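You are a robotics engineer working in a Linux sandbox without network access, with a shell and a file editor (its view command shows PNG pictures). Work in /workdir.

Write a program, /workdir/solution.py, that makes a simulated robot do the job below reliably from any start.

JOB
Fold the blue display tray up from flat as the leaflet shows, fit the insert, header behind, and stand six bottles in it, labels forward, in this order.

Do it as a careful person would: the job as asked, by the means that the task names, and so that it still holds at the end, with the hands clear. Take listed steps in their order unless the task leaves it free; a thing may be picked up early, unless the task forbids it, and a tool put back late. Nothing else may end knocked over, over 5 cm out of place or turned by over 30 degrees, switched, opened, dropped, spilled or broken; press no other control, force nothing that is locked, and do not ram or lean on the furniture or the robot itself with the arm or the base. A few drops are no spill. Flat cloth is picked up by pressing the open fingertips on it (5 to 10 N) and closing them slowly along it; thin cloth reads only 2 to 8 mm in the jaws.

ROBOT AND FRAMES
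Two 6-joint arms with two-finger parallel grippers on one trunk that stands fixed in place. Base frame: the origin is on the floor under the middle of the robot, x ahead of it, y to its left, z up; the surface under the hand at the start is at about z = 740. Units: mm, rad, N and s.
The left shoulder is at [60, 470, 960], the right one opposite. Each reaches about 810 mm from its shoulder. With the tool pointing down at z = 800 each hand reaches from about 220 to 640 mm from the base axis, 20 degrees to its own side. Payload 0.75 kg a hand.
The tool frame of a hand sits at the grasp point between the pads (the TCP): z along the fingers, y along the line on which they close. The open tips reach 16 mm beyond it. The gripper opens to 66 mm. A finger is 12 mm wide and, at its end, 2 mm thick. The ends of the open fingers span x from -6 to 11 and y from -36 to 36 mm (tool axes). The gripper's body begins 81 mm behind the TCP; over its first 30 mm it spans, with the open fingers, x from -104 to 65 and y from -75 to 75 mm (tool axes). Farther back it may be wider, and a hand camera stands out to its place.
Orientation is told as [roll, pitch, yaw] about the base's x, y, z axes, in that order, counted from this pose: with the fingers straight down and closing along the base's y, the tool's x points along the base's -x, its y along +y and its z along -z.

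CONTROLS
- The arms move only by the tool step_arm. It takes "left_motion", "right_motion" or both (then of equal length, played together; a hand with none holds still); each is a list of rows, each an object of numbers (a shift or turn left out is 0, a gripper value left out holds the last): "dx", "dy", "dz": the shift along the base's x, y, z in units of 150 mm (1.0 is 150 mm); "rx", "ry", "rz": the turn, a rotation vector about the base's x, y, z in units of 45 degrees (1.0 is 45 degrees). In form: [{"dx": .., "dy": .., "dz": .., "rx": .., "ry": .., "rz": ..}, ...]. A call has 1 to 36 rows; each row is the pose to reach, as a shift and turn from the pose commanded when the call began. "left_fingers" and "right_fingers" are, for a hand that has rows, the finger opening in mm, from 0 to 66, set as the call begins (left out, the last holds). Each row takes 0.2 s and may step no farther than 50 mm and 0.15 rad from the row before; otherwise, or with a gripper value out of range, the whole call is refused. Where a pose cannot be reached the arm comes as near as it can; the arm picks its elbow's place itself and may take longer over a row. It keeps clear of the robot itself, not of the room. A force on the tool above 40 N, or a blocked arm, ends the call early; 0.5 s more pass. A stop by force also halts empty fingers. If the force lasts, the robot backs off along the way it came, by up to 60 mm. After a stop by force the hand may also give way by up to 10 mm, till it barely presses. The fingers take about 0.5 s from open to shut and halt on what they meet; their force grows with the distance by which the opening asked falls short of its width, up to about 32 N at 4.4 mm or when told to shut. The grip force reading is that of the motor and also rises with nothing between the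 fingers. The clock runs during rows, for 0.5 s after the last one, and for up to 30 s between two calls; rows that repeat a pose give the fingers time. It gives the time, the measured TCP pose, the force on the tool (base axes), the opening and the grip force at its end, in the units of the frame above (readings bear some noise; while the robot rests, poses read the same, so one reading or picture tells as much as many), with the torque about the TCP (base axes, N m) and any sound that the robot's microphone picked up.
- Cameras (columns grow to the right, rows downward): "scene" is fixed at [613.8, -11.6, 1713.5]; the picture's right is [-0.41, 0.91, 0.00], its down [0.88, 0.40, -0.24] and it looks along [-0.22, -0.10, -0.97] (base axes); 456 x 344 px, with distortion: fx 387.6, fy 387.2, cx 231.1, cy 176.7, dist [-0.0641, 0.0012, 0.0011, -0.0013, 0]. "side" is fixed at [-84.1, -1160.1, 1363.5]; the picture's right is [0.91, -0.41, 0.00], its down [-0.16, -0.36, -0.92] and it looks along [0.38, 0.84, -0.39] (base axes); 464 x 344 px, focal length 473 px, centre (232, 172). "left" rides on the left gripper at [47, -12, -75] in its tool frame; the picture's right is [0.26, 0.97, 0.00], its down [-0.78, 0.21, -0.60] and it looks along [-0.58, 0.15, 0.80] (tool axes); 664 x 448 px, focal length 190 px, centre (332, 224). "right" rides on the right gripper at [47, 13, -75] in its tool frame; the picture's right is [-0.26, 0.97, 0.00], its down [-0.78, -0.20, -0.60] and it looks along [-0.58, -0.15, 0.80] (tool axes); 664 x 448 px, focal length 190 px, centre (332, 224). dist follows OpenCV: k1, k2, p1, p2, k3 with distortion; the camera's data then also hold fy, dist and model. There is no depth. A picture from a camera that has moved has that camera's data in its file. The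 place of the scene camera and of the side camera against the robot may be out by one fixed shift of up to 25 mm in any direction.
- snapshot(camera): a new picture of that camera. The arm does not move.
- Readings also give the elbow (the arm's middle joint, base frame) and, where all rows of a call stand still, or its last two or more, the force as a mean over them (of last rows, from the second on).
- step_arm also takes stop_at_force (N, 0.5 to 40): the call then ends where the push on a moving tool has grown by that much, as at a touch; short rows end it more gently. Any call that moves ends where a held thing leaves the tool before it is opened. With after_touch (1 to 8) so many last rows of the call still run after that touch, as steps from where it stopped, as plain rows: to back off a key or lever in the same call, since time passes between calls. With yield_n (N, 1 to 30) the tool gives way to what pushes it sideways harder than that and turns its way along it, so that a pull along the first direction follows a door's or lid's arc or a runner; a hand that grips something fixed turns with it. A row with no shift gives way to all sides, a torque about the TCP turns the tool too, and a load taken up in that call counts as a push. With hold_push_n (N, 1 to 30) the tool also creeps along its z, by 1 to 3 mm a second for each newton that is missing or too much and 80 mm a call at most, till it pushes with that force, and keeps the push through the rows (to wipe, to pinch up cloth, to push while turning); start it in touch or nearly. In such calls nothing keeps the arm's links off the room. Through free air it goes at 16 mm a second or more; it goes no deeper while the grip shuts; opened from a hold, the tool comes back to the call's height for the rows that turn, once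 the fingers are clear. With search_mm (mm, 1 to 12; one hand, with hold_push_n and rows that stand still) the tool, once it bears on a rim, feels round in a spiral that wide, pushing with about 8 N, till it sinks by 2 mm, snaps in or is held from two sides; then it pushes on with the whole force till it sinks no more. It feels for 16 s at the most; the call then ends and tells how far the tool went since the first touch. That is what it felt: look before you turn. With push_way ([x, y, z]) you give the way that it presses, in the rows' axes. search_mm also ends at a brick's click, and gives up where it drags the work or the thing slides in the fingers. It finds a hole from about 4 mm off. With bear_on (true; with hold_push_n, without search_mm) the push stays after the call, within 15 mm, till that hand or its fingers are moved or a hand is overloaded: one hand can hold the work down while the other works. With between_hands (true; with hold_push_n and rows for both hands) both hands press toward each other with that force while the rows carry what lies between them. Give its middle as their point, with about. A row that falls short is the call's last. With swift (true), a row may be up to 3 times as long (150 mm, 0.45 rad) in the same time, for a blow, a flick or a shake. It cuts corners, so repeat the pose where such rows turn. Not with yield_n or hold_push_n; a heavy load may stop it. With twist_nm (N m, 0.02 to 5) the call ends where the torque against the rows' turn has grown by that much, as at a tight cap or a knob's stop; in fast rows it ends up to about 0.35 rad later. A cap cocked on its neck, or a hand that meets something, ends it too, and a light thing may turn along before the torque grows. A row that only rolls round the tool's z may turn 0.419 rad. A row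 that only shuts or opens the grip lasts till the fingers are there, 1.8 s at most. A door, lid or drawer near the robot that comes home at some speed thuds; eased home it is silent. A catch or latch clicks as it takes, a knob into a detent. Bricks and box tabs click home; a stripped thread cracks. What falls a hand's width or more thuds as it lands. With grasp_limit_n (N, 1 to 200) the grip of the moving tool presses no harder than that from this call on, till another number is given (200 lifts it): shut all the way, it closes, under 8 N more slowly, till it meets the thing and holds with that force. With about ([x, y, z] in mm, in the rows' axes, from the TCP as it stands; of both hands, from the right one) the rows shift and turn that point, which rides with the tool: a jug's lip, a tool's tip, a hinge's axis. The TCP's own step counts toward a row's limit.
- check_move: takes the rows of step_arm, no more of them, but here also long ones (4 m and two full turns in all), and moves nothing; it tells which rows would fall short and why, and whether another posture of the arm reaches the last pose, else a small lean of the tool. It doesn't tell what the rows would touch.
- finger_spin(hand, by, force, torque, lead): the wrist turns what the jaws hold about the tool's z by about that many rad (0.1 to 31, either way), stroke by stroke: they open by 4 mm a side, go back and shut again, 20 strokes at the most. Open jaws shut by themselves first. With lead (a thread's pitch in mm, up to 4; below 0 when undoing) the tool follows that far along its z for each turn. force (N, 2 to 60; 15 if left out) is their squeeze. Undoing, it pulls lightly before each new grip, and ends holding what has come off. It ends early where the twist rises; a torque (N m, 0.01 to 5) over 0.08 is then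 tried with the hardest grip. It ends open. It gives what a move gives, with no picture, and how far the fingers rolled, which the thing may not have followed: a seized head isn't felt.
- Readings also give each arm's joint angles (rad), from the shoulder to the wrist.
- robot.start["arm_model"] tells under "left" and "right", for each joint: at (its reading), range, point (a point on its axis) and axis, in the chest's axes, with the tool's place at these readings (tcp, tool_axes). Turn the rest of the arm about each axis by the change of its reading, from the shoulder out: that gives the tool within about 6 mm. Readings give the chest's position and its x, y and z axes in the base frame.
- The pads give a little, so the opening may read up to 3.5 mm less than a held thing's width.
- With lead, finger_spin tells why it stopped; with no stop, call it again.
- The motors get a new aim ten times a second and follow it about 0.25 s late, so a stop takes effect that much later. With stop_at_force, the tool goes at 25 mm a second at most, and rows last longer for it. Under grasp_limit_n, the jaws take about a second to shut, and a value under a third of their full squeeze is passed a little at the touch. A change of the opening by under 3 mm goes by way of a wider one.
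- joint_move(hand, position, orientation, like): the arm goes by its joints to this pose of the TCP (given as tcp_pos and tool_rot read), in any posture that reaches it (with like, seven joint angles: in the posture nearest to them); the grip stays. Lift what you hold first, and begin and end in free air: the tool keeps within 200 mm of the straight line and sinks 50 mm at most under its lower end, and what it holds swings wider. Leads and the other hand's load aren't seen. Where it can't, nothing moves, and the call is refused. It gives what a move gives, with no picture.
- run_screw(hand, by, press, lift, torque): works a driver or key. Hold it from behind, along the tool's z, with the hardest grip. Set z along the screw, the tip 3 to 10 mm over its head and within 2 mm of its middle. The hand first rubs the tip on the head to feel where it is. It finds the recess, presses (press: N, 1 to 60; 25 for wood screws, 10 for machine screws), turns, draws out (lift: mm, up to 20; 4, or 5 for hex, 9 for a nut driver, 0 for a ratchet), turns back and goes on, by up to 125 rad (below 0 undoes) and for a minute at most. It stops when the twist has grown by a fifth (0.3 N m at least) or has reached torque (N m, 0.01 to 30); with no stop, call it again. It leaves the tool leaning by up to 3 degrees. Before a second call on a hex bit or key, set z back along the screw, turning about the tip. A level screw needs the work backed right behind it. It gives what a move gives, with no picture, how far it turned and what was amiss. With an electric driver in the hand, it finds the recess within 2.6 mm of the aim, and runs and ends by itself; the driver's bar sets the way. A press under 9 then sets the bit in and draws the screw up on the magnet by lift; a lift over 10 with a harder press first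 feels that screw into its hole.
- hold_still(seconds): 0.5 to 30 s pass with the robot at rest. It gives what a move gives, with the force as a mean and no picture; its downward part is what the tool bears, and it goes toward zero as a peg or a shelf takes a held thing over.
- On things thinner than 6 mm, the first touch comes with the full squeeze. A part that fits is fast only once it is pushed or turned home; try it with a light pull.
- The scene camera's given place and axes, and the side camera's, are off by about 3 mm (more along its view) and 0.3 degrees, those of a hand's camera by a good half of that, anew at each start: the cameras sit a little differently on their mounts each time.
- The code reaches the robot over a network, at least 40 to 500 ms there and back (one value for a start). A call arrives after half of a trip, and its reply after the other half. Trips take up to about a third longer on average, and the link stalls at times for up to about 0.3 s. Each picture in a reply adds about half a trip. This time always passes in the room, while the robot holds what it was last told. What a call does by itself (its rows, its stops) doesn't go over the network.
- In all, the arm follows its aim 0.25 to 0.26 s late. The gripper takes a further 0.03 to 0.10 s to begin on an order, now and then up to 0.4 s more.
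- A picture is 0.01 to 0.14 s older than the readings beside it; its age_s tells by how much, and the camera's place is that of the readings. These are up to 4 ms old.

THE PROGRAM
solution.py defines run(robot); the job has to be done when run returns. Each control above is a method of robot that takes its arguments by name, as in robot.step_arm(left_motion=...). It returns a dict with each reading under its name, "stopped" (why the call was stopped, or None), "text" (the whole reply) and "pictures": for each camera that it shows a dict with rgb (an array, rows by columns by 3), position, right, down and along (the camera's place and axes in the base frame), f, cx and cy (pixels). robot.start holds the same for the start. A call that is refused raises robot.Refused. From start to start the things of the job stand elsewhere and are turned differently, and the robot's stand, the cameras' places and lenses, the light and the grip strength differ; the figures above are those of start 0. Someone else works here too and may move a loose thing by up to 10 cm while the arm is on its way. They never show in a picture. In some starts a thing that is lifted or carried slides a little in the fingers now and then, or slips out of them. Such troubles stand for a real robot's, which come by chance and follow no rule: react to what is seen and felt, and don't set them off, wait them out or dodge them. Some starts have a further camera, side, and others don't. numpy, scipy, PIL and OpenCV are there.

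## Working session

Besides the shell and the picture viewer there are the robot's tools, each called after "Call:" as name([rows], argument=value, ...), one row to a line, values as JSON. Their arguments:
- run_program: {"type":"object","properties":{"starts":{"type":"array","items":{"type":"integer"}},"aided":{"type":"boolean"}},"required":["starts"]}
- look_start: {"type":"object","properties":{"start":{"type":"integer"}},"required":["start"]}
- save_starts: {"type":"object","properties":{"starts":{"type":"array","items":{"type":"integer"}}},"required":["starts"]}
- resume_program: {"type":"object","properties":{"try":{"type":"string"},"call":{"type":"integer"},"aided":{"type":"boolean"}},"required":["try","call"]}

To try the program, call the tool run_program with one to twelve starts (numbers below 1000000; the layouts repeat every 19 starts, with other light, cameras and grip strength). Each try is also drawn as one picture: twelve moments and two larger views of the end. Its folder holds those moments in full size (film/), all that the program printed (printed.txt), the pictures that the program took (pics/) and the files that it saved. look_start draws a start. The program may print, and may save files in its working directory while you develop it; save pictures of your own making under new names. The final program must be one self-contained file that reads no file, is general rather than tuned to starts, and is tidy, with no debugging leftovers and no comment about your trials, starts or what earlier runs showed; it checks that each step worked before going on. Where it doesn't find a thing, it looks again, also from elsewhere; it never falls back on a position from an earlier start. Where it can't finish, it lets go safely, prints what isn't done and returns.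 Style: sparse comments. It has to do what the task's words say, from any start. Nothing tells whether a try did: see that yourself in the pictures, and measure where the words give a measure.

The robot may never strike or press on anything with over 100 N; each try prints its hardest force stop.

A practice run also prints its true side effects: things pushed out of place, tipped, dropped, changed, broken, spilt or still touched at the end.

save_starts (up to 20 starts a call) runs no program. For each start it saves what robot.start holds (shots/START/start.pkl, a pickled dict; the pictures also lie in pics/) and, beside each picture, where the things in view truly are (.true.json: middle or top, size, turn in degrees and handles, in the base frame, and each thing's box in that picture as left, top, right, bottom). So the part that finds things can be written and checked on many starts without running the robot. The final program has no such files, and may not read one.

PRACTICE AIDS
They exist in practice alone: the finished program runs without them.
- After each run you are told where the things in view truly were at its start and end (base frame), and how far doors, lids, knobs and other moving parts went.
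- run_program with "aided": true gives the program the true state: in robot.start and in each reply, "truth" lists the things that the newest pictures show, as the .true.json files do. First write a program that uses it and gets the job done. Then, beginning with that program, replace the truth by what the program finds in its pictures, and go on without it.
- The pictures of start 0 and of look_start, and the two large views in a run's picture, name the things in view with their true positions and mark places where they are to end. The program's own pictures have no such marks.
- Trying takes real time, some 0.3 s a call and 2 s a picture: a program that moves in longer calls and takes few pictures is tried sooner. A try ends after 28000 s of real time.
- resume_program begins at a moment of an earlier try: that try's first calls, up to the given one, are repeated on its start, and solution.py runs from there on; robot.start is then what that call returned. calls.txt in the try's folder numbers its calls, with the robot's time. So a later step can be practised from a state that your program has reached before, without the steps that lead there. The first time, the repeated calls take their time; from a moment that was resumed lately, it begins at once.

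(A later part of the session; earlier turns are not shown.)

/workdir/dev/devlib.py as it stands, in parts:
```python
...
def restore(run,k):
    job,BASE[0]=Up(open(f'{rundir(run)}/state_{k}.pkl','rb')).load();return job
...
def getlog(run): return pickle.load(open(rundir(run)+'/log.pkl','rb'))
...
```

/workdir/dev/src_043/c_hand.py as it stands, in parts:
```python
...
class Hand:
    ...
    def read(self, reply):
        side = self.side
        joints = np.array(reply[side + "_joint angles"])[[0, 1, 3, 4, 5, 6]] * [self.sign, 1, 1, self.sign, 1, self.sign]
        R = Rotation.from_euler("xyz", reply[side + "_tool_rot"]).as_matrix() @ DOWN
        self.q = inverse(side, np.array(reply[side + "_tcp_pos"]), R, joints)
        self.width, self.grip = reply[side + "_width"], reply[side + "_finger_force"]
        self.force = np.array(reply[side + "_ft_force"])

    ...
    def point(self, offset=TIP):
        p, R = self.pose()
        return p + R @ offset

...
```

```bash
cd /workdir; ./sheet 650 652 654 656 658 -r 049_start16 -c 5 -x "(232,40,432,240)" -s 1.3; cat > dev/t2.py <<'E'
exec(open('/workdir/dev/devlib.py').read())
L=getlog('049_start5');job=restore('049_start5',7);h=job.rig.left
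for i in range(442,450):
    n,kw,r,_=L[i];h.read(r);print(i,kw.get('left_fingers'),kw.get('grasp_limit_n'),h.point(),h.width,h.grip,h.force,[(t['name'][-10:],t['now']) for t in r['truth'] if t['name'].endswith(('right inner wall','right wall top'))])
E
python3 dev/t2.py; sed -n '/^648/,/^659/p' runs/049_start16/out.txt | head -7;  sed -n '/^669/,/^677/p' runs/049_start16/out.txt | cut -c1-150
```

```text
442 36.0 None [386.9  38.1 773. ] 35.5 1.3 [-3.1  4.6  2.6] [('t wall top', 102.1), ('inner wall', 12.7)]
443 26.0 None [384.6  40.1 763.1] 25.8 0.2 [-3.4  3.8  2.8] [('t wall top', 103.9), ('inner wall', 39.5)]
444 20.0 None [385.   42.4 753.3] 20.1 0.1 [ 0.2 -2.4  2.4] [('inner wall', 55.3), ('t wall top', 103.7)]
445 0.0 200 [386.9  49.7 752.8] 5.2 32.9 [ 4.8 -7.   0.1] [('inner wall', 109.6), ('t wall top', 70.7)]
446 0.0 7 [386.8  49.8 752.8] 5.9 8.4 [ 3.5 -5.3  0.8] [('inner wall', 109.4), ('t wall top', 70.8)]
447 None None [386.7  49.8 752.4] 5.9 8.6 [-1.1  0.7  7.6] [('inner wall', 108.4), ('t wall top', 71.9)]
448 12.0 200 [383.9  50.8 747.4] 12.3 1.0 [ 4.1 -6.9 -3. ] [('inner wall', 100.2), ('t wall top', 75.3)]
449 24.0 None [382.9  52.8 803.1] 24.1 0.0 [-0.9  0.9 -2.1] [('t wall top', 74.6), ('inner wall', 100.7)]
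648 stands [-1.3 -1.9 -0. ] 0.09
650 hover [-0.9 -0.4  0. ]
652 hover [ 0.1 -0.2  0. ]
655 hover [0.2 0.4 0. ]
657 hover [-0.2 -0.2  0. ]
659 hover [0.  0.2 0. ]
669 survey 5
the bottles: a bottle is not where it was
   FAIL at 671 [('fill', 1839), ('stand_in', 1558), ('pick_by_label', 1536), ('hover', 1440)]
677 insert 7.9 3.9 -88.9 [353.6  40.8 741.6]
```

View /workdir/pics/sheet.png

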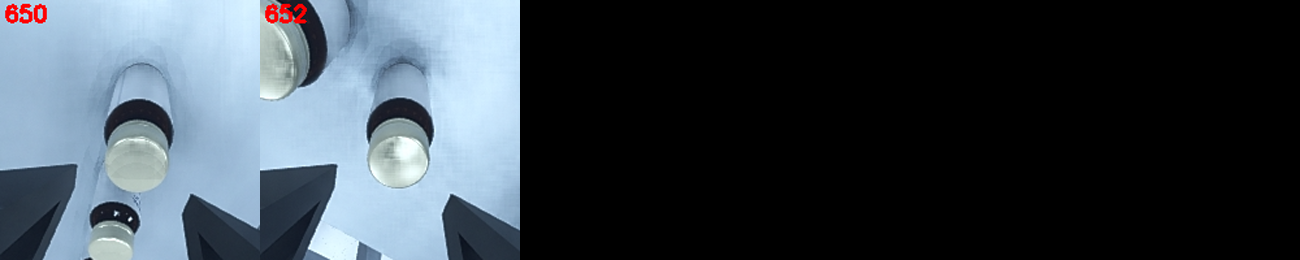

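```bash
cd /workdir && ls && wc -l src/*.py && cat solution.py && cat sol && ls runs | tail -8
```

```text
brief
dev
dry
geo.py
o
pics
runs
sheet
shots
sol
solution.py
src
start0
summ.py
  133 src/a_base.py
  160 src/b_cam.py
  169 src/c_hand.py
  171 src/d2_model.py
  169 src/d3_things.py
   75 src/d_tray.py
   86 src/e_rig.py
  409 src/f_fold.py
  233 src/g_bottles.py
  124 src/h_insert.py
  163 src/i_job.py
 1892 total
exec(open('/workdir/dev/devlib.py').read())
def run(robot): dev_run(robot,lambda r:play(r,))
#!/bin/bash
printf "exec(open('/workdir/dev/devlib.py').read())\ndef run(robot): dev_run(robot,lambda r:play(r,$1))\n" > /workdir/solution.py
048_start0
048_start18
048_start5
048_start7
049_start1
049_start16
049_start18
049_start5
```

```bash
cd /workdir && cat src/a_base.py src/b_cam.py src/c_hand.py
```

```text
import contextlib
import copy
import functools

import numpy as np
import cv2
from scipy.ndimage import map_coordinates
from scipy.optimize import least_squares
from scipy.spatial.transform import Rotation

TABLE = 740.0
CARD = 1.6
UP = np.array([0.0, 0.0, 1.0])
DOWN = np.diag([-1.0, 1.0, -1.0])
rad = np.radians


class Failed(Exception):
    """A step did not work."""


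class Slipped(Failed):
    """What the fingers touched has left them."""


def rx(a):
    c, s = np.cos(a), np.sin(a)
    return np.array([[1, 0, 0], [0, c, -s], [0, s, c]])


def ry(a):
    c, s = np.cos(a), np.sin(a)
    return np.array([[c, 0, s], [0, 1, 0], [-s, 0, c]])


def rz(a):
    c, s = np.cos(a), np.sin(a)
    return np.array([[c, -s, 0], [s, c, 0], [0, 0, 1]])


def expm(v):
    return cv2.Rodrigues(np.array(v, float))[0]


def logm(R):
    return Rotation.from_matrix(R).as_rotvec()


def vec(*v):
    return np.array(v, float)


def unit(v):
    return np.asarray(v, float) / np.linalg.norm(v)


def wrap(a):
    return (a + np.pi) % (2 * np.pi) - np.pi


def heading(R):
    return np.arctan2(R[1, 0], R[0, 0])


def jacobian(f, x, steps):
    f0 = f(x)
    return f0, np.array([(f(x + d) - f0) / h for d, h in zip(np.diag(steps), steps)]).T


# ---------------------------------------------------------------- kinematics

SHOULDER = {"left": vec(60, 470, 960), "right": vec(60, -470, 960)}
UPPER, FORE, HAND = vec(60, 0, 300), 300.0, 199.8
Q_LOW = vec(-3.0, -1.75, 0.33, -2.95, -1.75, -2.95)
Q_HIGH = vec(3.0, 1.19, 3.0, 2.95, 2.12, 2.95)
TIP = vec(4.0, 0.0, 16.0)


def chain(side, q):
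    """Elbow, wrist and tool rotation."""
    base = rz(q[0])
    elbow = SHOULDER[side] + base @ ry(q[1]) @ UPPER
    fore = base @ ry(q[1] + q[2])
    return elbow, elbow + fore[:, 2] * FORE, fore @ rz(q[3]) @ ry(q[4]) @ rz(q[5])


def forward(side, q):
    _, wrist, R = chain(side, q)
    return wrist + R[:, 2] * HAND, R


def inverse(side, p, R, near=None):
    w = p - R[:, 2] * HAND - SHOULDER[side]
    upper, bend = np.linalg.norm(UPPER), np.arctan2(UPPER[0], UPPER[2])
    e = np.arccos(np.clip((w @ w - upper ** 2 - FORE ** 2) / (2 * upper * FORE), -1, 1))
    q0 = np.arctan2(w[1], w[0])
    q1 = np.arctan2(np.hypot(w[0], w[1]), w[2]) - np.arctan2(FORE * np.sin(e), upper + FORE * np.cos(e)) - bend
    M = (rz(q0) @ ry(q1 + e + bend)).T @ R
    q = vec(q0, q1, e + bend, np.arctan2(M[1, 2], M[0, 2]), np.arccos(np.clip(M[2, 2], -1, 1)),
            np.arctan2(M[2, 1], -M[2, 0]))
    if near is not None:
        other = vec(*q[:3], wrap(q[3] + np.pi), -q[4], wrap(q[5] + np.pi))
        if np.abs(other - near)[3:5].sum() < np.abs(q - near)[3:5].sum():
            return other
    return q


def in_range(q, margin=0.0):
    return bool(np.all(q > Q_LOW + margin) and np.all(q < Q_HIGH - margin))


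def gravity(side, q):
    """Rough torques of the arm's own weight on shoulder, elbow, roll and pitch joints (N m)."""
    elbow, wrist, R = chain(side, q)
    across, fore = rz(q[0])[:, 1], (wrist - elbow) / FORE
    pitch = (rz(q[0]) @ ry(q[1] + q[2]) @ rz(q[3]))[:, 1]
    hand = wrist + R[:, 2] * 90
    arms = [0.4 * (elbow - SHOULDER[side]) + 0.9 * ((elbow + wrist) / 2 + hand - 2 * SHOULDER[side]),
            0.9 * ((wrist - elbow) / 2 + hand - elbow), 0.9 * (hand - wrist), 0.9 * (hand - wrist)]
    return vec(*[0.00981 * (a[0] * ax[1] - a[1] * ax[0]) for a, ax in zip(arms, (across, across, fore, pitch))])


# joint zeros, sag under the arm's weight, tool offset, base offset
CAL_SD = np.r_[[0.015] * 3, [0.05] * 3, [0.003, 0.004, 0.015, 0.015], [1.5] * 3, [0.02] * 3, [2.5] * 3, [0.004] * 3]


def actual(side, q, cal):
    """Where the tool really is when the joints read q."""
    q = q + cal[:6]
    q[1:5] += cal[6:10] * gravity(side, q)
    p, R = forward(side, q)
    tilt = expm(cal[19:22])
    return SHOULDER[side] + tilt @ (p + R @ cal[10:13] - SHOULDER[side]) + cal[16:19], tilt @ R @ expm(cal[13:16])


# ---------------------------------------------------------------- cameras

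def nominal_mount(side):
    s = 1 if side == "right" else -1
    u, _, v = np.linalg.svd(np.array([[-0.256 * s, 0.9667, 0], [-0.7755, -0.2055 * s, -0.597],
                                      [-0.5771, -0.1528 * s, 0.8023]]).T)
    return vec(47.2, 12.5 * s, -75), u @ v


def ramp(v, low, high):
    return np.clip((v - low) / (high - low), 0, 1)


def grid(xs, ys, step, z):
    x, y = np.meshgrid(np.arange(*xs, step), np.arange(*ys, step), indexing="ij")
    return np.stack([x, y, np.full(x.shape, z)], -1).astype(float)


def circle(radius, count, z=0.0):
    a = np.arange(count) * 2 * np.pi / count
    return np.c_[radius * np.cos(a), radius * np.sin(a), np.full(count, z)]


class View:
    """A picture with its camera's pose."""

    def __init__(self, pic, p=None, R=None):
        self.rgb = np.asarray(pic["rgb"])
        self.f, self.c = vec(pic["f"], pic.get("fy", pic["f"])), vec(pic["cx"] - 0.5, pic["cy"] - 0.5)
        self.dist = pic.get("dist")
        self.p = np.array(pic["position"], float) if p is None else p
        self.R = np.column_stack([pic["right"], pic["down"], pic["along"]]) if R is None else R
        self.soft = cv2.GaussianBlur(self.rgb.astype(np.float32), (0, 0), 0.6)
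        self.h, self.w = self.rgb.shape[:2]
        self.free = np.ones((self.h, self.w), np.float32)

    def project(self, X, p=None, R=None):
        Y = (X - (self.p if p is None else p)) @ (self.R if R is None else R)
        u = Y[..., :2] / np.maximum(Y[..., 2:], 1e-3)
        if self.dist is not None:
            r = np.minimum((u * u).sum(-1, keepdims=True), 2.0)
            u = u * (1 + r * (self.dist[0] + r * self.dist[1]))
        return u * self.f + self.c

    def rays(self, u):
        v = d = (np.asarray(u, float) - self.c) / self.f
        if self.dist is not None:
            for _ in range(4):
                r = (v * v).sum(-1, keepdims=True)
                v = d / (1 + r * (self.dist[0] + r * self.dist[1]))
        return np.concatenate([v, np.ones_like(v[..., :1])], -1) @ self.R.T

    def on_plane(self, u, z):
        d = self.rays(u)
        return self.p + d * (z - self.p[2]) / np.minimum(d[..., 2:], -1e-6)

    def sample(self, image, u, order=1):
        u = np.clip(u, -10, 5000)
        if image.ndim == 3:
            return np.stack([self.sample(image[..., k], u, order) for k in range(image.shape[2])], -1)
        return map_coordinates(image, [u[..., 1], u[..., 0]], order=order, cval=0)

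    def at(self, image, X):
        """The image's values at these points of the room; 0 where they are not in view."""
        u = np.round(self.project(X)).clip(-1, 5000).astype(int)
        seen = (u >= 0).all(-1) & (u < (self.w, self.h)).all(-1)
        return (image * self.free)[u[..., 1] * seen, u[..., 0] * seen] * seen

    def crop(self, X, margin):
        part, u = copy.copy(self), self.project(X)
        low = np.clip(u.min(0) - margin, 0, (self.w - 16, self.h - 16)).astype(int)
        high = np.clip(u.max(0) + margin, low + 16, (self.w, self.h)).astype(int)
        box = slice(low[1], high[1]), slice(low[0], high[0])
        part.rgb, part.soft, part.free, part.c = self.rgb[box], self.soft[box], self.free[box], self.c - low
        part.w, part.h, part.table = *(high - low), self.table
        return part

    def table(self):
        """The colour of the bare table."""
        X = grid((280, 620), (-560, 520), 10, TABLE).reshape(-1, 3)
        colours = np.stack([self.at(self.soft[..., k], X) for k in range(3)], 1)
        colours = colours[(colours[:, 0] > 90) & (colours[:, 2] < 1.5 * colours[:, 0])]
        return np.median(colours, 0) if len(colours) > 20 else vec(170, 180, 200)

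    def blueness(self):
        return (self.soft[..., 2] - self.soft[..., 0]) / (self.soft[..., 2] + self.soft[..., 0] + 20)

    def warmth(self):
        return (self.table[2] - self.table[0]) / (self.table[2] + self.table[0] + 20) - self.blueness()

    def greenness(self):
        r, g, b = np.moveaxis(self.soft / self.table, -1, 0)
        return ramp((g - np.maximum(r, b)) / (g + 0.1), 0.05, 0.22)


def peak(score, strength):
    """Sub-sample place of each row's best score."""
    k = np.clip(score.argmax(1), 1, score.shape[1] - 2)
    i = np.arange(len(k))
    a, b, c = strength[i, k - 1], strength[i, k], strength[i, k + 1]
    return k + np.clip(0.5 * (a - c) / np.minimum(a - 2 * b + c, -1e-3), -1, 1)


def robust_fit(residual, x, steps, prior_sd, scale, sd=1.0, rounds=4):
    """Gauss-Newton with Cauchy weights and a prior at zero; gives x, residuals, information."""
    for _ in range(rounds):
        r, J = jacobian(residual, x, steps)
        w = 1 / (1 + (r / scale) ** 2) / sd ** 2
        info = J.T @ (J * w[:, None])
        x = x - np.linalg.solve(info + np.diag(prior_sd ** -2.0), J.T @ (w * r) + x / prior_sd ** 2)
    return x, residual(x), info


def fit_mount(pic, side, width):
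    """The camera's place on its hand, from the outline of the fingers in its picture."""
    p0, R0 = nominal_mount(side)
    view = View(pic, p0, R0)
    corners = np.array([[9.2, 0, 16.15], [-1.05, 0, 16.15], [-25.2, 6.3, -55], [21, 25, -42]])
    kind = np.repeat([0, 1, 2], [4, 20, 14])
    part = np.r_[np.linspace(0.25, 0.75, 4), np.linspace(0.05, 0.75, 20), np.linspace(0.04, 0.6, 14)]
    a, b = corners[[0, 1, 0]][kind], corners[[1, 2, 3]][kind]
    X, T = a + (b - a) * part[:, None] + [0, width / 2, 0], (b - a) * 0.01
    X, T = np.vstack([X, X * [1, -1, 1]]), np.vstack([T, T * [1, -1, 1]])
    outward = np.r_[np.where(kind == 2, 1, -1), np.where(kind == 2, -1, 1)]
    x = np.zeros(6)

    def seen(x, X):
        return view.project(X, p0 + x[:3], expm(x[3:]) @ R0)

    for reach in (12, 7, 3, 2):
        u = seen(x, X)
        t = seen(x, X + T) - u
        n = np.c_[t[:, 1], -t[:, 0]] * (outward / np.linalg.norm(t, axis=1))[:, None]
        s = np.arange(-reach - 3, reach + 3.1, 0.25)
        v = view.sample(view.soft[..., 2], u[:, None] + n[:, None] * s[:, None])
        rise = v[:, 14:-10] - v[:, 10:-14]
        score = rise * (v[:, :-24] < 0.62 * v[:, 24:])
        ok = score.max(1) > 8
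        goal = u + n * (0.25 * peak(score, rise) - reach)[:, None]
        x, _, _ = robust_fit(lambda x: ((seen(x, X) - goal) * n).sum(1)[ok], x, [0.01] * 3 + [1e-5] * 3,
                             vec(2, 2, 2.5, 0.003, 0.003, 0.003), reach / 4, 0.6)
    return p0 + x[:3], expm(x[3:]) @ R0


def finger_mask(view, mount, width):
    """1 where the hand's own fingers do not cover the picture."""
    free = np.ones((view.h, view.w), np.uint8)
    tip = [[9.2, 0, 16.2], [-1.1, 0, 16.2]]
    bars = (tip + [[-25.5, 6.3, -55], [-25.5, 27, -55], [-17, 6, -55], [0, 0, 0]],
            tip + [[21, 25, -42], [22, 4, -42], [15, 4, -45], [0, 0, 0]],
            [[x, y, z] for y in (4.5, 26) for x, z in ((21, -41), (26.5, -46), (28, -53), (25, -64), (14, -48), (14, -64))],
            [[x, y, z] for y in (5, 26) for x, z in ((-26, -54), (25, -59), (25, -80), (-5, -80), (-26, -66))])
    for bar in bars:
        for s in (1, -1):
            u = view.project((np.array(bar) + [0, width / 2, 0]) * [1, s, 1], *mount)
            cv2.fillConvexPoly(free, cv2.convexHull(np.clip(u, -3000, 3000).astype(np.int32)), 0)
    return cv2.erode(free, np.ones((5, 5), np.uint8)).astype(np.float32)


# ---------------------------------------------------------------- hands

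PLAY = vec(3.6, 11.3, 7.6, 2, 1.5, 4) * 1e-3
SAG = vec(2.4, 2.5, 14, 7) * 1e-3
GIVE = vec(4, 4, 4, 8, 4, 8) * 1e-3
HULL = np.array([(4, y, 16) for y in (-35, 35)] + [(x, y, -77) for x in (-24, 24) for y in (-77, 77)]
                + [(x, y, z) for x, z in ((66, -72), (-120, -97)) for y in (-26, 26)], float)


def pieces(a, b, step, turn):
    return int(np.ceil(max(1, np.linalg.norm(b[0] - a[0]) / step, np.linalg.norm(logm(b[1] @ a[1].T)) / turn)))


def between(a, b, n):
    spin = logm(b[1] @ a[1].T)
    return [(a[0] + (b[0] - a[0]) * k / n, expm(spin * k / n) @ a[1]) for k in range(1, n + 1)]


class Hand:
    """One arm. Poses are true poses; friction and sag in the joints are made up for."""

    def __init__(self, robot, side):
        self.robot, self.side = robot, side
        self.sign = 1 if side == "right" else -1
        self.cal = np.zeros(len(CAL_SD))
        self.q = None
        self.read(robot.start)
        p, R = forward(side, self.q - np.r_[0, SAG * gravity(side, self.q), 0])
        self.command, self.goal = (p, DOWN if np.linalg.norm(logm(R @ DOWN.T)) < 0.04 else R), self.q.copy()
        self.way = np.zeros(6)
        self.push, self.contact, self.loading = np.zeros(3), TIP, False
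        self.mount = fit_mount(robot.start["pictures"][side], side, self.width)

    def read(self, reply):
        side = self.side
        joints = np.array(reply[side + "_joint angles"])[[0, 1, 3, 4, 5, 6]] * [self.sign, 1, 1, self.sign, 1, self.sign]
        R = Rotation.from_euler("xyz", reply[side + "_tool_rot"]).as_matrix() @ DOWN
        self.q = inverse(side, np.array(reply[side + "_tcp_pos"]), R, joints)
        self.width, self.grip = reply[side + "_width"], reply[side + "_finger_force"]
        self.force = np.array(reply[side + "_ft_force"])

    def pose(self):
        return actual(self.side, self.q, self.cal)

    def aim(self):
        return actual(self.side, self.goal, self.cal)

    def point(self, offset=TIP):
        p, R = self.pose()
        return p + R @ offset

    def joints(self, p, R, near=None):
        """The joint readings at which the tool is truly at this pose."""
        q = inverse(self.side, p, R, near)
        for _ in range(4):
            (pr, Rr), (pa, Ra) = forward(self.side, q), actual(self.side, q, self.cal)
            q = inverse(self.side, pr + p - pa, R @ Ra.T @ Rr, q)
        return q

    def room(self, *poses):
        """How far the joints stay from their limits, and the wrist from being straight, in all these poses."""
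        Q = np.array([self.joints(*pose) for pose in poses])
        return min((Q - Q_LOW).min(), (Q_HIGH - Q).min(), Q[:, 4].min() - 0.2, 1.9 - abs(Q[:, 3]).max())

    def plan(self, poses, step=30.0, turn=0.12):
        """Joint goals along straight lines through the poses."""
        last, goals = self.aim(), [self.goal]
        for pose in poses:
            for p, R in between(last, pose, pieces(last, pose, step, turn)):
                goals.append(self.joints(p, R, goals[-1]))
                if not in_range(goals[-1], -0.03):
                    raise Failed(f"the {self.side} arm cannot reach {np.round(p)}")
            last = pose
        return goals[1:]

    def route(self, p, R, clear=0.0, load=()):
        """Poses on a way up, across and down; across, no part of the hand or its load is lower than clear."""
        hull = np.vstack([HULL, *load])

        def raised(p, R):
            return p + UP * max(TABLE + clear - (p[2] + hull @ R[2]).min(), 0), R

        first, last = raised(*self.aim()), raised(p, R)
        q0, q1 = self.joints(*first, self.goal), self.joints(*last)
        w0, w1 = chain(self.side, q0)[1], chain(self.side, q1)[1]
        n, poses = int(max(abs(q1 - q0)[3:].max() / 0.3, np.linalg.norm(w1 - w0) / 90)) + 1, [first]
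        for t in np.arange(1, n) / n:
            q = inverse(self.side, w0 + (w1 - w0) * t - UP * HAND, DOWN)
            q[3:] = (q0 + (q1 - q0) * t)[3:]
            poses.append(raised(*actual(self.side, q, self.cal)))
        return poses + [last, (p, R)]

    def torques(self, q):
        """What the joints must add (N m) for the hand to push with the force wanted."""
        def work(q):
            p, R = forward(self.side, q)
            return (p + R @ self.contact) @ self.push / 1000
        return jacobian(work, q, np.full(6, 1e-5))[1] if self.push.any() else np.zeros(6)

    def bear(self, force=(0, 0, 0), contact=None):
        """From the next move on, this point of the hand pushes with that force."""
        self.push, self.contact = np.array(force, float), self.contact if contact is None else contact
        self.loading = self.push.any()

    def lead(self, q):
        """The command for a joint goal; each joint is led by its sag and by its friction's dead band."""
        torque = self.torques(q)
        if self.loading:
            loaded = np.minimum(abs(torque) / 0.5, 1)
            self.way = self.way * (1 - loaded) + np.sign(torque) * loaded
        else:
            self.way = np.clip(self.way + (q - self.goal) / 0.001, -1, 1)
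        self.goal, self.loading = q, False
        led = q + self.way * PLAY + torque * GIVE
        led[1:5] -= SAG * gravity(self.side, q)
        return forward(self.side, np.clip(led, Q_LOW, Q_HIGH))

    def rows(self, commands):
        (p0, R0), self.command = self.command, commands[-1]
        values = [[*(p - p0) / 150, *logm(R @ R0.T) / (np.pi / 4)] for p, R in commands]
        return [dict(zip(("dx", "dy", "dz", "rx", "ry", "rz"), map(float, v))) for v in values]

    def learn(self, focus=TIP):
        """Takes what the hand, at rest in free air, still lacks of its goal as an error of the command."""
        (p, R), (p1, R1) = self.aim(), self.pose()
        if np.linalg.norm(logm(R @ R1.T)) < 0.02:
            p1, R1 = p1 + (R1 - R) @ focus, R
        if np.linalg.norm(p1 - p) < 30:
            self.command = self.command[0] + p1 - p, R1 @ R.T @ self.command[1]
            self.goal = self.joints(p1, R1, self.goal)

    def resync(self):
        """After a stop the command is the measured pose."""
        self.command, self.goal, self.way = forward(self.side, self.q), self.q.copy(), np.zeros(6)
        self.bear()

    def lag(self):
        """How far the fingertips stand above their goal."""
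        p, R = self.aim()
        return (self.point() - p - R @ TIP)[2]

    def bearing(self, p):
        """The heading from the shoulder to a point."""
        return np.arctan2(*(p - SHOULDER[self.side])[1::-1])

    def glide(self, first, last, pivot):
        """The room and the poses of the best level way: the pivot goes straight, the hand turns about the upright."""
        a, b = (p + R @ pivot for p, R in (first, last))
        turn, ways = heading(last[1] @ first[1].T), []
        for spin in (turn, turn - 2 * np.pi * np.sign(turn + 1e-9)):
            turned = [(t, rz(spin * ramp(t, 0.15, 0.9)) @ first[1]) for t in np.linspace(0, 1, 5 + int(abs(spin) / 0.3))]
            poses = [(a + (b - a) * t - R @ pivot, R) for t, R in turned[:-1]] + [last]
            jump = abs(np.diff([self.joints(*pose)[5] for pose in poses])).max()
            ways.append((self.room(*poses) - (jump > 2) - 0.001 * abs(spin), poses))
            if ways[0][0] > 0.05:
                break
        return max(ways, key=lambda way: way[0])

    def look(self):
        pic = self.robot.snapshot(camera=self.side)["pictures"][self.side]
        view = View(pic, *self.camera(self.q, self.cal))
        view.hand, view.q, view.free = self, self.q.copy(), finger_mask(view, self.mount, self.width)
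        return view

    def camera(self, q, cal):
        p, R = actual(self.side, q, cal)
        return p + R @ self.mount[0], R @ self.mount[1]
```

```bash
cd /workdir && cat src/d2_model.py src/d3_things.py src/d_tray.py
```

```text
# ---------------------------------------------------------------- the tray as a hinged model

WALL, END = 58.45, 90.7
WALL_HEIGHT = 47.55
EAR, TOP, INNER, END_EDGE = 88.6, 138.0, 142.8, 189.1
ENDS = {1: "right", -1: "left"}
SIDES = {1: "back", -1: "front"}


def tray_panels():
    """Each panel's flat outline, which of its edges are cut, and its creases (name, point, axis) down to the floor."""
    panels = [([(END, WALL), (-END, WALL), (-END, -WALL), (END, -WALL)], "0000", (1, 1), [])]
    for s, side in SIDES.items():
        wall = [(side, (0, WALL * s), (s, 0, 0))]
        panels.append(([(89.4, WALL), (89.4, 106), (-89.4, 106), (-89.4, WALL)], "0100", (1, s), wall))
        for e, end in ENDS.items():
            outline = [(EAR, 61.1), (139.5, 61.1), (143.5, 65.2), (143.5, 88.5), (118.3, 102.55), (EAR, 104.5)]
            panels.append((outline, "111110", (e, s), [(f"{end} {side} ear", (EAR * e, 0), (0, -e, 0))] + wall))
    for e, end in ENDS.items():
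        outer, top, inner = ((f"{end} {name}", (x * e, 0), (0, -e, 0)) for name, x in (("outer", END), ("top", TOP), ("inner", INNER)))
        panels += [([(END, -59.7), (TOP, -59.7), (TOP, 59.7), (END, 59.7)], "1010", (e, 1), [outer]),
                   ([(TOP, -57), (INNER, -57), (INNER, 57), (TOP, 57)], "1010", (e, 1), [top, outer]),
                   ([(INNER, -56.7), (END_EDGE, -53.6), (END_EDGE, 53.6), (INNER, 56.7)], "1110", (e, 1), [inner, top, outer])]
        panels += [([(END_EDGE, 21), (191, 21.5), (191, 41.5), (END_EDGE, 42)], "1110", (e, s), [inner, top, outer]) for s in SIDES]
    return [(np.c_[np.array(o) * flip, np.full(len(o), CARD / 2)], cut, creases) for o, cut, flip, creases in panels]


PANELS = tray_panels()
SLOTS = [np.array([(85, 19, CARD), (88.4, 19, CARD), (88.4, 43.6, CARD), (85, 43.6, CARD)]) * (e, s, 1) for e in ENDS for s in SIDES]
CREASES = sorted({c[0] for panel in PANELS for c in panel[2]})


class Frame:
    """A place and heading on the table."""

    def __init__(self, x, y, yaw):
        self.origin, self.yaw, self.R = vec(x, y, TABLE), yaw, rz(yaw)

    def at(self, *point):
        return self.origin + self.R @ vec(*point)

    def local(self, p):
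        return (p - self.origin) @ self.R


def frame(state):
    return Frame(state["x"], state["y"], state["yaw"])


def flat_tray(x, y, yaw):
    return dict(x=x, y=y, yaw=yaw, **dict.fromkeys(CREASES, 0.0))


def tray_faces(state, eye):
    """Polygons in the base frame that face the eye, in drawing order, each with 1 for blue or 0 for bare."""
    place = frame(state)
    eye, faces, edges = place.local(eye), [], []
    shut = tuple(end for end in ENDS.values() if state[f"{end} inner"] > 1.2)
    for P, cut, creases in PANELS:
        normal = UP
        if creases and creases[0][0].startswith(shut):
            cut = ""
        for name, point, axis in creases:
            R, point = expm(vec(*axis) * state[name]), vec(*point, CARD / 2)
            P, normal = (P - point) @ R.T + point, R @ normal
        half = normal * np.sign((eye - P[0]) @ normal) * CARD / 2
        faces.append((P + half, 1))
        if not creases and state["front"] < 1:
            faces += [(slot, 0) for slot in SLOTS]
        for a, b, is_cut in zip(P, np.roll(P, -1, 0), cut):
            out = a - P.mean(0)
            if is_cut == "1" and (out - (b - a) * (out @ (b - a)) / ((b - a) @ (b - a))) @ (eye - a) > 0:
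                edges.append((np.array([a + half, b + half, b - half, a - half]), 0))
    return [(P @ place.R.T + place.origin, value) for P, value in faces + edges]


def draw(view, polygons, scale):
    """Paints convex polygons as the view would see them, at a fraction of its size."""
    fine = 3 * scale
    image = np.zeros((int(view.h * scale) * 3, int(view.w * scale) * 3), np.uint8)
    for P, value in polygons:
        depth = (P - view.p) @ view.R[:, 2] - 15
        if depth.max() <= 0:
            continue
        if depth.min() < 0:
            kept = []
            for a, b, da, db in zip(P, np.roll(P, -1, 0), depth, np.roll(depth, -1)):
                kept += [a] * int(da >= 0) + [a + (b - a) * da / (da - db + 1e-12)] * int(da * db < 0)
            P = np.array(kept)
        u = (view.project(P) + 0.5) * fine - 0.5
        cv2.fillConvexPoly(image, cv2.convexHull(np.round(u * 16).astype(np.int32)), int(255 * value), cv2.LINE_8, 4)
    return cv2.resize(image, None, fx=1 / 3, fy=1 / 3, interpolation=cv2.INTER_AREA).astype(np.float32) / 255


def shrink(image, scale):
    h, w = image.shape[:2]
    k = round(1 / scale)
    return cv2.resize(image[:h // k * k, :w // k * k], (w // k, h // k), interpolation=cv2.INTER_AREA)


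def disc(radius):
    return cv2.getStructuringElement(cv2.MORPH_ELLIPSE, (2 * radius + 1, 2 * radius + 1))


def blue_card(view):
    """How much of each pixel is blue card, and whether the pixel tells anything."""
    blue, bright = view.blueness(), view.soft[..., 2]
    solid = cv2.morphologyEx(((blue > 0.24) & (bright > 60) & (view.free > 0)).astype(np.uint8), cv2.MORPH_OPEN, disc(2))
    count, labels, stats, _ = cv2.connectedComponentsWithStats(cv2.dilate(solid, disc(4)))
    if count < 2:
        raise Failed("no blue card in view")
    near = labels == 1 + stats[1:, 4].argmax()
    high = np.median(blue[near & (solid > 0)])
    low = np.median(blue[(blue < 0.2) & (bright > 90)])
    share = np.clip(0.5 + (blue - low - 0.42 * (high - low)) / (0.7 * (high - low)), 0, 1)
    dark = (bright < 0.62 * np.median(bright[near & (solid > 0)])) & (share < 0.7)
    dark = cv2.dilate(cv2.morphologyEx(dark.astype(np.uint8), cv2.MORPH_OPEN, disc(2)), disc(3))
    return share * near, view.free * (1 - dark) * (near | (share < 0.5))


class Match:
    """Fits named values of a model so that its drawing agrees with what the views show."""

    def __init__(self, views, shown, faces):
        self.views, self.faces = views, faces
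        self.shown = [shown(view) for view in views]
        self.small = {}

    def residual(self, state, scale):
        if scale not in self.small:
            self.small[scale] = [(shrink(a.astype(np.float32), scale), shrink(b.astype(np.float32), scale) ** 4) for a, b in self.shown]
        return np.concatenate([cv2.GaussianBlur((draw(view, self.faces(state, view.p), scale) - seen) * weight, (0, 0), 0.8).ravel()
                               for view, (seen, weight) in zip(self.views, self.small[scale])])

    def cost(self, state, scale):
        r = self.residual(state, scale)
        return float(r @ r) / scale ** 2

    def scan(self, state, name, values, scale=0.5):
        return min((dict(state, **{name: v}) for v in values), key=lambda s: self.cost(s, scale))

    def refine(self, state, names, scales=(0.125, 0.25, 0.5, 1), rounds=5):
        units = vec(*[1 if name in ("x", "y", "z") else 0.008 if name == "yaw" else 0.02 for name in names])
        for scale in scales:
            steps = units * 0.3 / scale

            def moved(d):
                return dict(state, **{name: state[name] + v for name, v in zip(names, d * steps)})

            for _ in range(rounds):
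                r = self.residual(state, scale)
                J = np.array([self.residual(moved(d), scale) - r for d in np.eye(len(names))])
                used = abs(J).sum(0) > 0
                J = J[:, used]
                d = -np.linalg.solve(J @ J.T + np.eye(len(names)) * 0.05, J @ r[used])
                tries = [(float(r @ r) / scale ** 2, 0)] + [(self.cost(moved(d * k), scale), k) for k in (1, 2.5)]
                if min(tries)[1] == 2.5:
                    tries.append((self.cost(moved(d * 7), scale), 7))
                d = d * min(tries)[1]
                state = moved(d)
                if abs(d).max() < 0.3:
                    break
        return state

    def misfit(self, state):
        """Area that disagrees, as a share of the model's area in view."""
        area = sum((draw(view, self.faces(state, view.p), 0.5) * shrink(weight.astype(np.float32), 0.5)).sum()
                   for view, (_, weight) in zip(self.views, self.shown))
        return self.cost(state, 0.5) / (4 * area + 1)


# ---------------------------------------------------------------- bottles

TALL, RADIUS = 96.0, 17.5
BOTTLE = [([(14.5, 0), (17, 2), (17.5, 9)], 1), ([(17.6, 9), (17.6, 68.3)], 0),
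          ([(17.5, 68.3), (17, 72), (15, 75.5), (11.8, 78)], 1), ([(11.6, 78), (11.6, 82)], 1), ([(14, 82), (14, 95), (13, 96)], 0)]
BOTTLE = [(np.vstack([circle(r, 28, z - TALL / 2) for r, z in rings]), value) for rings, value in BOTTLE]


def standing(x, y, floor=0.0):
    return dict(x=x, y=y, z=TABLE + floor + TALL / 2, yaw=0.0, tilt=0.0)


def middle(bottle):
    return vec(bottle["x"], bottle["y"], bottle["z"])


def axes(bottle):
    return rz(bottle["yaw"]) @ ry(bottle["tilt"])


def bottle_faces(bottle, eye):
    """Hulls in drawing order, each with 1 for dark glass."""
    p, R = middle(bottle), axes(bottle)
    level = (eye - p) @ R[:, 2]
    parts = sorted(BOTTLE, key=lambda part: -abs(np.clip(level, part[0][0, 2], part[0][-1, 2]) - level))
    return [(P @ R.T + p, value) for P, value in parts]


def glass(view):
    return ramp(view.soft[..., 2] / view.table[2], 0.72, 0.25) * ramp(view.blueness(), 0.32, 0.2)


def bottle_score(view, X, axis):
    """How much the view looks like a bottle with its middle at each of the points X."""
    facing = view.p - X
    facing -= (facing @ axis)[..., None] * axis
    facing /= np.linalg.norm(facing, axis=-1, keepdims=True) + 1e-9
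    beside = np.cross(axis, facing)

    def on(image, *spots):
        return np.array([view.at(image, X + axis * (z - TALL / 2) + r * (np.cos(a) * facing + np.sin(a) * beside))
                         for r, a, z in spots])

    dark, cream = glass(view), ramp(view.warmth(), 0.02, 0.07) * ramp(view.soft[..., 0] / view.table[0], 0.5, 0.7)
    top = [(0, 0, 94)] + [(9, a, 94) for a in (0, 1.57, -1.57, 3.14)] if axis[2] > 0.5 else [(14, a, z) for a in (-0.7, 0, 0.7) for z in (86, 92)]
    shoulder = on(dark, *[(16.6, a, 72.5) for a in (-1.2, -0.8, -0.4, 0, 0.4, 0.8, 1.2)]).mean(0)
    label = on(dark, *[(17.5, a, z) for a in (-0.6, 0.6) for z in (20, 55)]).mean(0)
    around = on(dark, (25, 1.57, 75), (25, -1.57, 75)).mean(0)
    return (shoulder - on(dark, *top).mean(0) - 0.5 * around - 0.5 * label).clip(0) * on(cream, *top).mean(0)


def spot_bottles(view, xs=(200, 700), ys=(-250, 580), floor=0.0, lying=False):
    """Scores and rough poses of what looks like bottles, the best first."""
    X = grid(xs, ys, 2.0 + lying, TABLE + floor + (RADIUS if lying else TALL / 2))
    ways = np.arange(0, 6.28, 0.2618) if lying else [0.0]
    scores = np.array([bottle_score(view, X, rz(a) @ vec(1, 0, 0) if lying else UP) for a in ways])
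    score, found = cv2.GaussianBlur(scores.max(0), (0, 0), 0.8), []
    while score.max() > 0.12:
        k = np.unravel_index(score.argmax(), score.shape)
        found.append((score[k], dict(zip("xyz", X[k]), yaw=ways[scores[:, k[0], k[1]].argmax()], tilt=lying * np.pi / 2)))
        score[np.linalg.norm(X - X[k], axis=-1) < 30] = 0
    return found


def fit_bottle(view, bottle, names=("x", "y")):
    """The pose that best explains the dark glass in the view, and the misfit."""
    hull = np.vstack([P for P, _ in bottle_faces(bottle, view.p)])
    part = view.crop(hull, 24)
    for scales, reach in (((0.5,), 12), ((1,), 3)):
        hull = np.vstack([P for P, _ in bottle_faces(bottle, view.p)])
        near = cv2.dilate(draw(part, [(hull, 1)], 1), disc(reach))
        match = Match([part], lambda v: (glass(v), v.free * near), bottle_faces)
        bottle = match.refine(bottle, names, scales, 8)
    return bottle, match.misfit(bottle)


def label_heading(view, bottle):
    """The way in which the label's green dot faces, if it is in view."""
    p, R = middle(bottle), axes(bottle)
    eye = (view.p - p) @ R
    span = np.arccos(min(RADIUS / np.hypot(*eye[:2]), 1)) - 0.1
    angles = np.arctan2(eye[1], eye[0]) + np.linspace(-span, span, 81)
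    X = np.array([[(RADIUS * np.cos(a), RADIUS * np.sin(a), z - TALL / 2) for a in angles] for z in np.arange(24, 43.0)])
    green = view.at(view.greenness(), X @ R.T + p).sum(0)
    if span < 0.3 or green.sum() * span * RADIUS / 40 < 10:
        return None
    a = green @ angles / green.sum()
    way = R @ vec(np.cos(a), np.sin(a), 0)
    return np.arctan2(way[1], way[0])


# ---------------------------------------------------------------- the insert

DECK, HEADER_Y, HEADER_TOP, HOLE = 20.0, 50.3, 125.0, 18.5
HOLES = np.array([(x, y, DECK) for y in (19.8, -28.3) for x in (54, 0, -54)])
SLAB = np.array([(x * a, y * b, z) for x, y in ((83, 50.5), (78, 55.5)) for a in (1, -1) for b in (1, -1) for z in (0, DECK)])
HEADER = np.array([(x, HEADER_Y + y, z) for x in (75, -75) for y in (1, -1) for z in (DECK, HEADER_TOP)])


def spot_insert(view, xs=(220, 760), ys=(-760, -100), floor=0.0):
    """The score and rough pose of what looks most like the insert."""
    step, pad = 3.0, 108
    xs, ys = (xs[0] - pad, xs[1] + pad), (ys[0] - pad, ys[1] + pad)

    def plane(image, z):
        return view.at(image, grid(xs, ys, step, TABLE + floor + z)).astype(np.float32)

    def mean(image, kernel):
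        return cv2.filter2D(image, -1, kernel / kernel.sum())

    radius = np.hypot(*np.mgrid[-8:9, -8:9]) * step
    red, warm = plane(view.soft[..., 0], DECK), ramp(view.warmth(), 0.01, 0.05) * ramp(view.soft[..., 0] / view.table[0], 0.6, 0.8)
    rim = cv2.erode(cv2.blur(red, (2, 2)), ((radius > 21.5) & (radius < 24)).astype(np.uint8))
    hole = ramp(1 - mean(red, 1.0 * (radius < 16)) / (rim + 1), 0.0, 0.25) * (rim > 0.5 * view.table[0])
    if floor:
        hole = np.maximum(hole, bottle_score(view, grid(xs, ys, step, TABLE + floor + TALL / 2), UP).astype(np.float32))
    band = ramp(view.blueness(), 0.15, 0.3)
    cues = [(hole, HOLES, 1.0), (plane(warm, DECK), [(x, y) for x in (-77, -27, 27, 77) for y in (-50, -4, 44)], 0.2),
            (plane(band, 111), [(x, HEADER_Y) for x in (-70, -25, 25, 70)], 0.25),
            (plane(view.greenness(), 63.5), [(0, HEADER_Y)], 1.5),
            (plane(warm, 115), [(x, HEADER_Y) for x in (-68, -25, 25, 68)], 0.25)]
    k, best = int(pad / step), (0.0, None)
    h, w = red.shape[0] - 2 * k, red.shape[1] - 2 * k
    for yaw in np.arange(-np.pi, np.pi, rad(4)):
        score = np.zeros((h, w), np.float32)
        for image, points, weight in cues:
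            for i, j in np.round(np.array(points)[:, :2] @ rz(yaw)[:2, :2].T / step).astype(int) + k:
                score += weight * image[i:i + h, j:j + w]
        score = cv2.blur(score, (3, 3))
        if score.max() > best[0]:
            i, j = np.unravel_index(score.argmax(), score.shape)
            best = score.max(), (vec(xs[0] + pad + i * step, ys[0] + pad + j * step, TABLE + floor), rz(yaw))
    return best


def fit_insert(view, pose, slack=(20, 20, 0.01, 1e-4, 1e-4, 0.2), reaches=(7, 4, 2.5, 2), holes=range(6)):
    """Fits the rims of the holes; gives the pose and how many rims' worth of edge agrees."""
    p0, R0 = pose
    N = np.tile(circle(1, 32), (len(holes), 1))
    P, x = np.repeat(HOLES[list(holes)], 32, 0) + N * HOLE, np.zeros(6)

    def seen(x, P):
        return view.project(P @ (R0 @ expm(x[3:])).T + p0 + R0 @ x[:3])

    eye = (view.p - p0) @ R0
    cross = P + (eye - P) * ((HEADER_Y - P[:, 1:2]) / (eye[1] - P[:, 1:2] + 1e-9))
    hidden = (eye[1] > HEADER_Y) & (abs(cross[:, 0]) < 80) & (cross[:, 2] < HEADER_TOP + 12)
    for reach in reaches:
        u = seen(x, P)
        t = seen(x, P + np.cross(UP, N) * 0.5) - u
        n = np.c_[t[:, 1], -t[:, 0]] / np.linalg.norm(t, axis=1)[:, None]
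        n *= np.sign(((seen(x, P + N * 0.5) - u) * n).sum(1))[:, None]
        line = u[:, None] + n[:, None] * np.arange(-reach - 2, reach + 2.1, 0.5)[:, None]
        red, free = view.sample(view.soft[..., 0], line), view.sample(view.free, line)
        rise = red[:, 5:-3] - red[:, 3:-5]
        score = rise * (red[:, 8:] > 1.12 * red[:, :-8]) * (free[:, 8:] * free[:, :-8] > 0.9)
        ok = (score.max(1) > 4) & ~hidden
        if ok.sum() < 24:
            return pose, 0.0
        goal = u + n * (0.5 * peak(score, rise) - reach)[:, None]
        x, r, _ = robust_fit(lambda x: ((seen(x, P) - goal) * n).sum(1)[ok], x, [0.01] * 3 + [1e-5] * 3, vec(*slack), reach / 4)
    return (p0 + R0 @ x[:3], R0 @ expm(x[3:])), (abs(r) < 0.7).sum() / 32


def header_shown(view, pose):
    """Whether the header's green dot is seen where this pose puts it."""
    return view.at(view.greenness(), pose[0] + (circle(9, 8) @ rx(np.pi / 2) + (0, HEADER_Y - 1, 63.5)) @ pose[1].T).mean() > 0.25


# ---------------------------------------------------------------- the flat blank

BLANK_EDGES = [((0, 106), (88, 106)), ((90, 104.4), (118.3, 102.55)), ((118.3, 102.55), (143.5, 88.5)),
               ((143.5, 88.5), (143.5, 65.2)), ((141, 56.7), (189.1, 53.6)), ((189.1, 53.6), (189.1, 43)),
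               ((189.1, 20), (189.1, 0))]


def blank_outline(step=4.0):
    points, normals = [], []
    for a, b in np.array(BLANK_EDGES, float):
        t = unit(b - a)
        for s in np.arange(2, np.linalg.norm(b - a) - 1.5, step):
            for flip in ((1, 1), (1, -1), (-1, 1), (-1, -1)):
                points.append([*(a + t * s) * flip, CARD])
                normals.append([*vec(-t[1], t[0]) * flip, 0])
    return np.array(points), np.array(normals)


def blue_edges(view, X, N, T, reach, p=None, R=None):
    """Where blue card ends near the points X, searching along N: pixels, their normals, which were found."""
    u = view.project(X, p, R)
    t = view.project(X + T * 0.5, p, R) - u
    n = np.c_[t[:, 1], -t[:, 0]] / (np.linalg.norm(t, axis=1)[:, None] + 1e-9)
    n *= np.sign(((view.project(X + N * 0.5, p, R) - u) * n).sum(1))[:, None]
    line = u[:, None] + n[:, None] * np.arange(-reach - 3, reach + 3.1, 0.5)[:, None]
    blue, red, free = (view.sample(i, line) for i in (view.blueness(), view.soft[..., 0], view.free))
    rise = red[:, 7:-5] - red[:, 5:-7]
    score = rise * ((blue[:, :-12] > 0.2) & (blue[:, 12:] < blue[:, :-12] - 0.12) & (red[:, 12:] > 60)
                    & (free[:, :-12] > 0.9) & (free[:, 12:] > 0.9))
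    return u + n * (0.5 * peak(score, rise) - reach)[:, None], n, score.max(1) > 6


def sight_blank(view, pose, reaches=(30, 20, 12, 8, 5, 4, 3, 3)):
    """The camera's pose in the frame of the flat blank, with its information matrix and the share of edge found."""
    X, N = blank_outline()
    T, spin = np.cross(N, UP), rz(pose[2])
    p, R = spin.T @ (view.p - [*pose[:2], TABLE]), spin.T @ view.R
    x = np.zeros(6)
    for reach in reaches:
        pc, Rc = p + x[:3], expm(x[3:]) @ R
        P = X - np.outer(((pc - X) * N).sum(1) > 0, [0, 0, 0.9])
        goal, n, ok = blue_edges(view, P, N, T, reach, pc, Rc)
        ok &= (P - pc) @ Rc[:, 2] > 20
        if ok.sum() < 30:
            return None
        x, r, info = robust_fit(lambda x: ((view.project(P[ok], p + x[:3], expm(x[3:]) @ R) - goal[ok]) * n[ok]).sum(1),
                                x, [0.01] * 3 + [1e-5] * 3, vec(25, 25, 25, 0.12, 0.12, 0.12), reach / 5, 1.0)
    shown = (view.sample(view.free, view.project(X, pc, Rc)) > 0.9) & ((X - pc) @ Rc[:, 2] > 20)
    return p + x[:3], expm(x[3:]) @ R, info, (abs(r) < 1).sum() / max(shown.sum(), 1)


def calibrate(hands, sightings, poses):
    """Fits both arms' errors and the blank's poses to all sightings (view, index of the pose, result)."""
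    n = len(CAL_SD)
    floor = np.diag(np.r_[[0.3] * 3, [0.0012] * 3] ** 2)
    weights = [np.linalg.cholesky(np.linalg.inv(np.linalg.inv(s[2] + np.eye(6) * 1e-4) + floor)).T for _, _, s in sightings]

    def residual(x):
        out = [x[:2 * n] / np.tile(CAL_SD, 2), (x[2 * n:] - np.ravel(poses)) / 100]
        for (view, k, (ps, Rs, _, _)), W in zip(sightings, weights):
            i = hands.index(view.hand)
            p, R = view.hand.camera(view.q, x[i * n:i * n + n])
            pose = x[2 * n + 3 * k:]
            spin = rz(pose[2])
            out.append(W @ np.r_[spin.T @ (p - [*pose[:2], TABLE]) - ps, logm(spin.T @ R @ Rs.T)])
        return np.concatenate(out)

    x = np.r_[hands[0].cal, hands[1].cal, np.ravel(poses)]
    for _ in range(3):
        r, J = jacobian(residual, x, np.full(len(x), 1e-5))
        x = x - np.linalg.lstsq(J, r, rcond=None)[0]
    hands[0].cal, hands[1].cal = x[:n], x[n:2 * n]
    return list(x[2 * n:].reshape(-1, 3)), residual(x)[2 * n + 3 * len(poses):].reshape(-1, 6)
```

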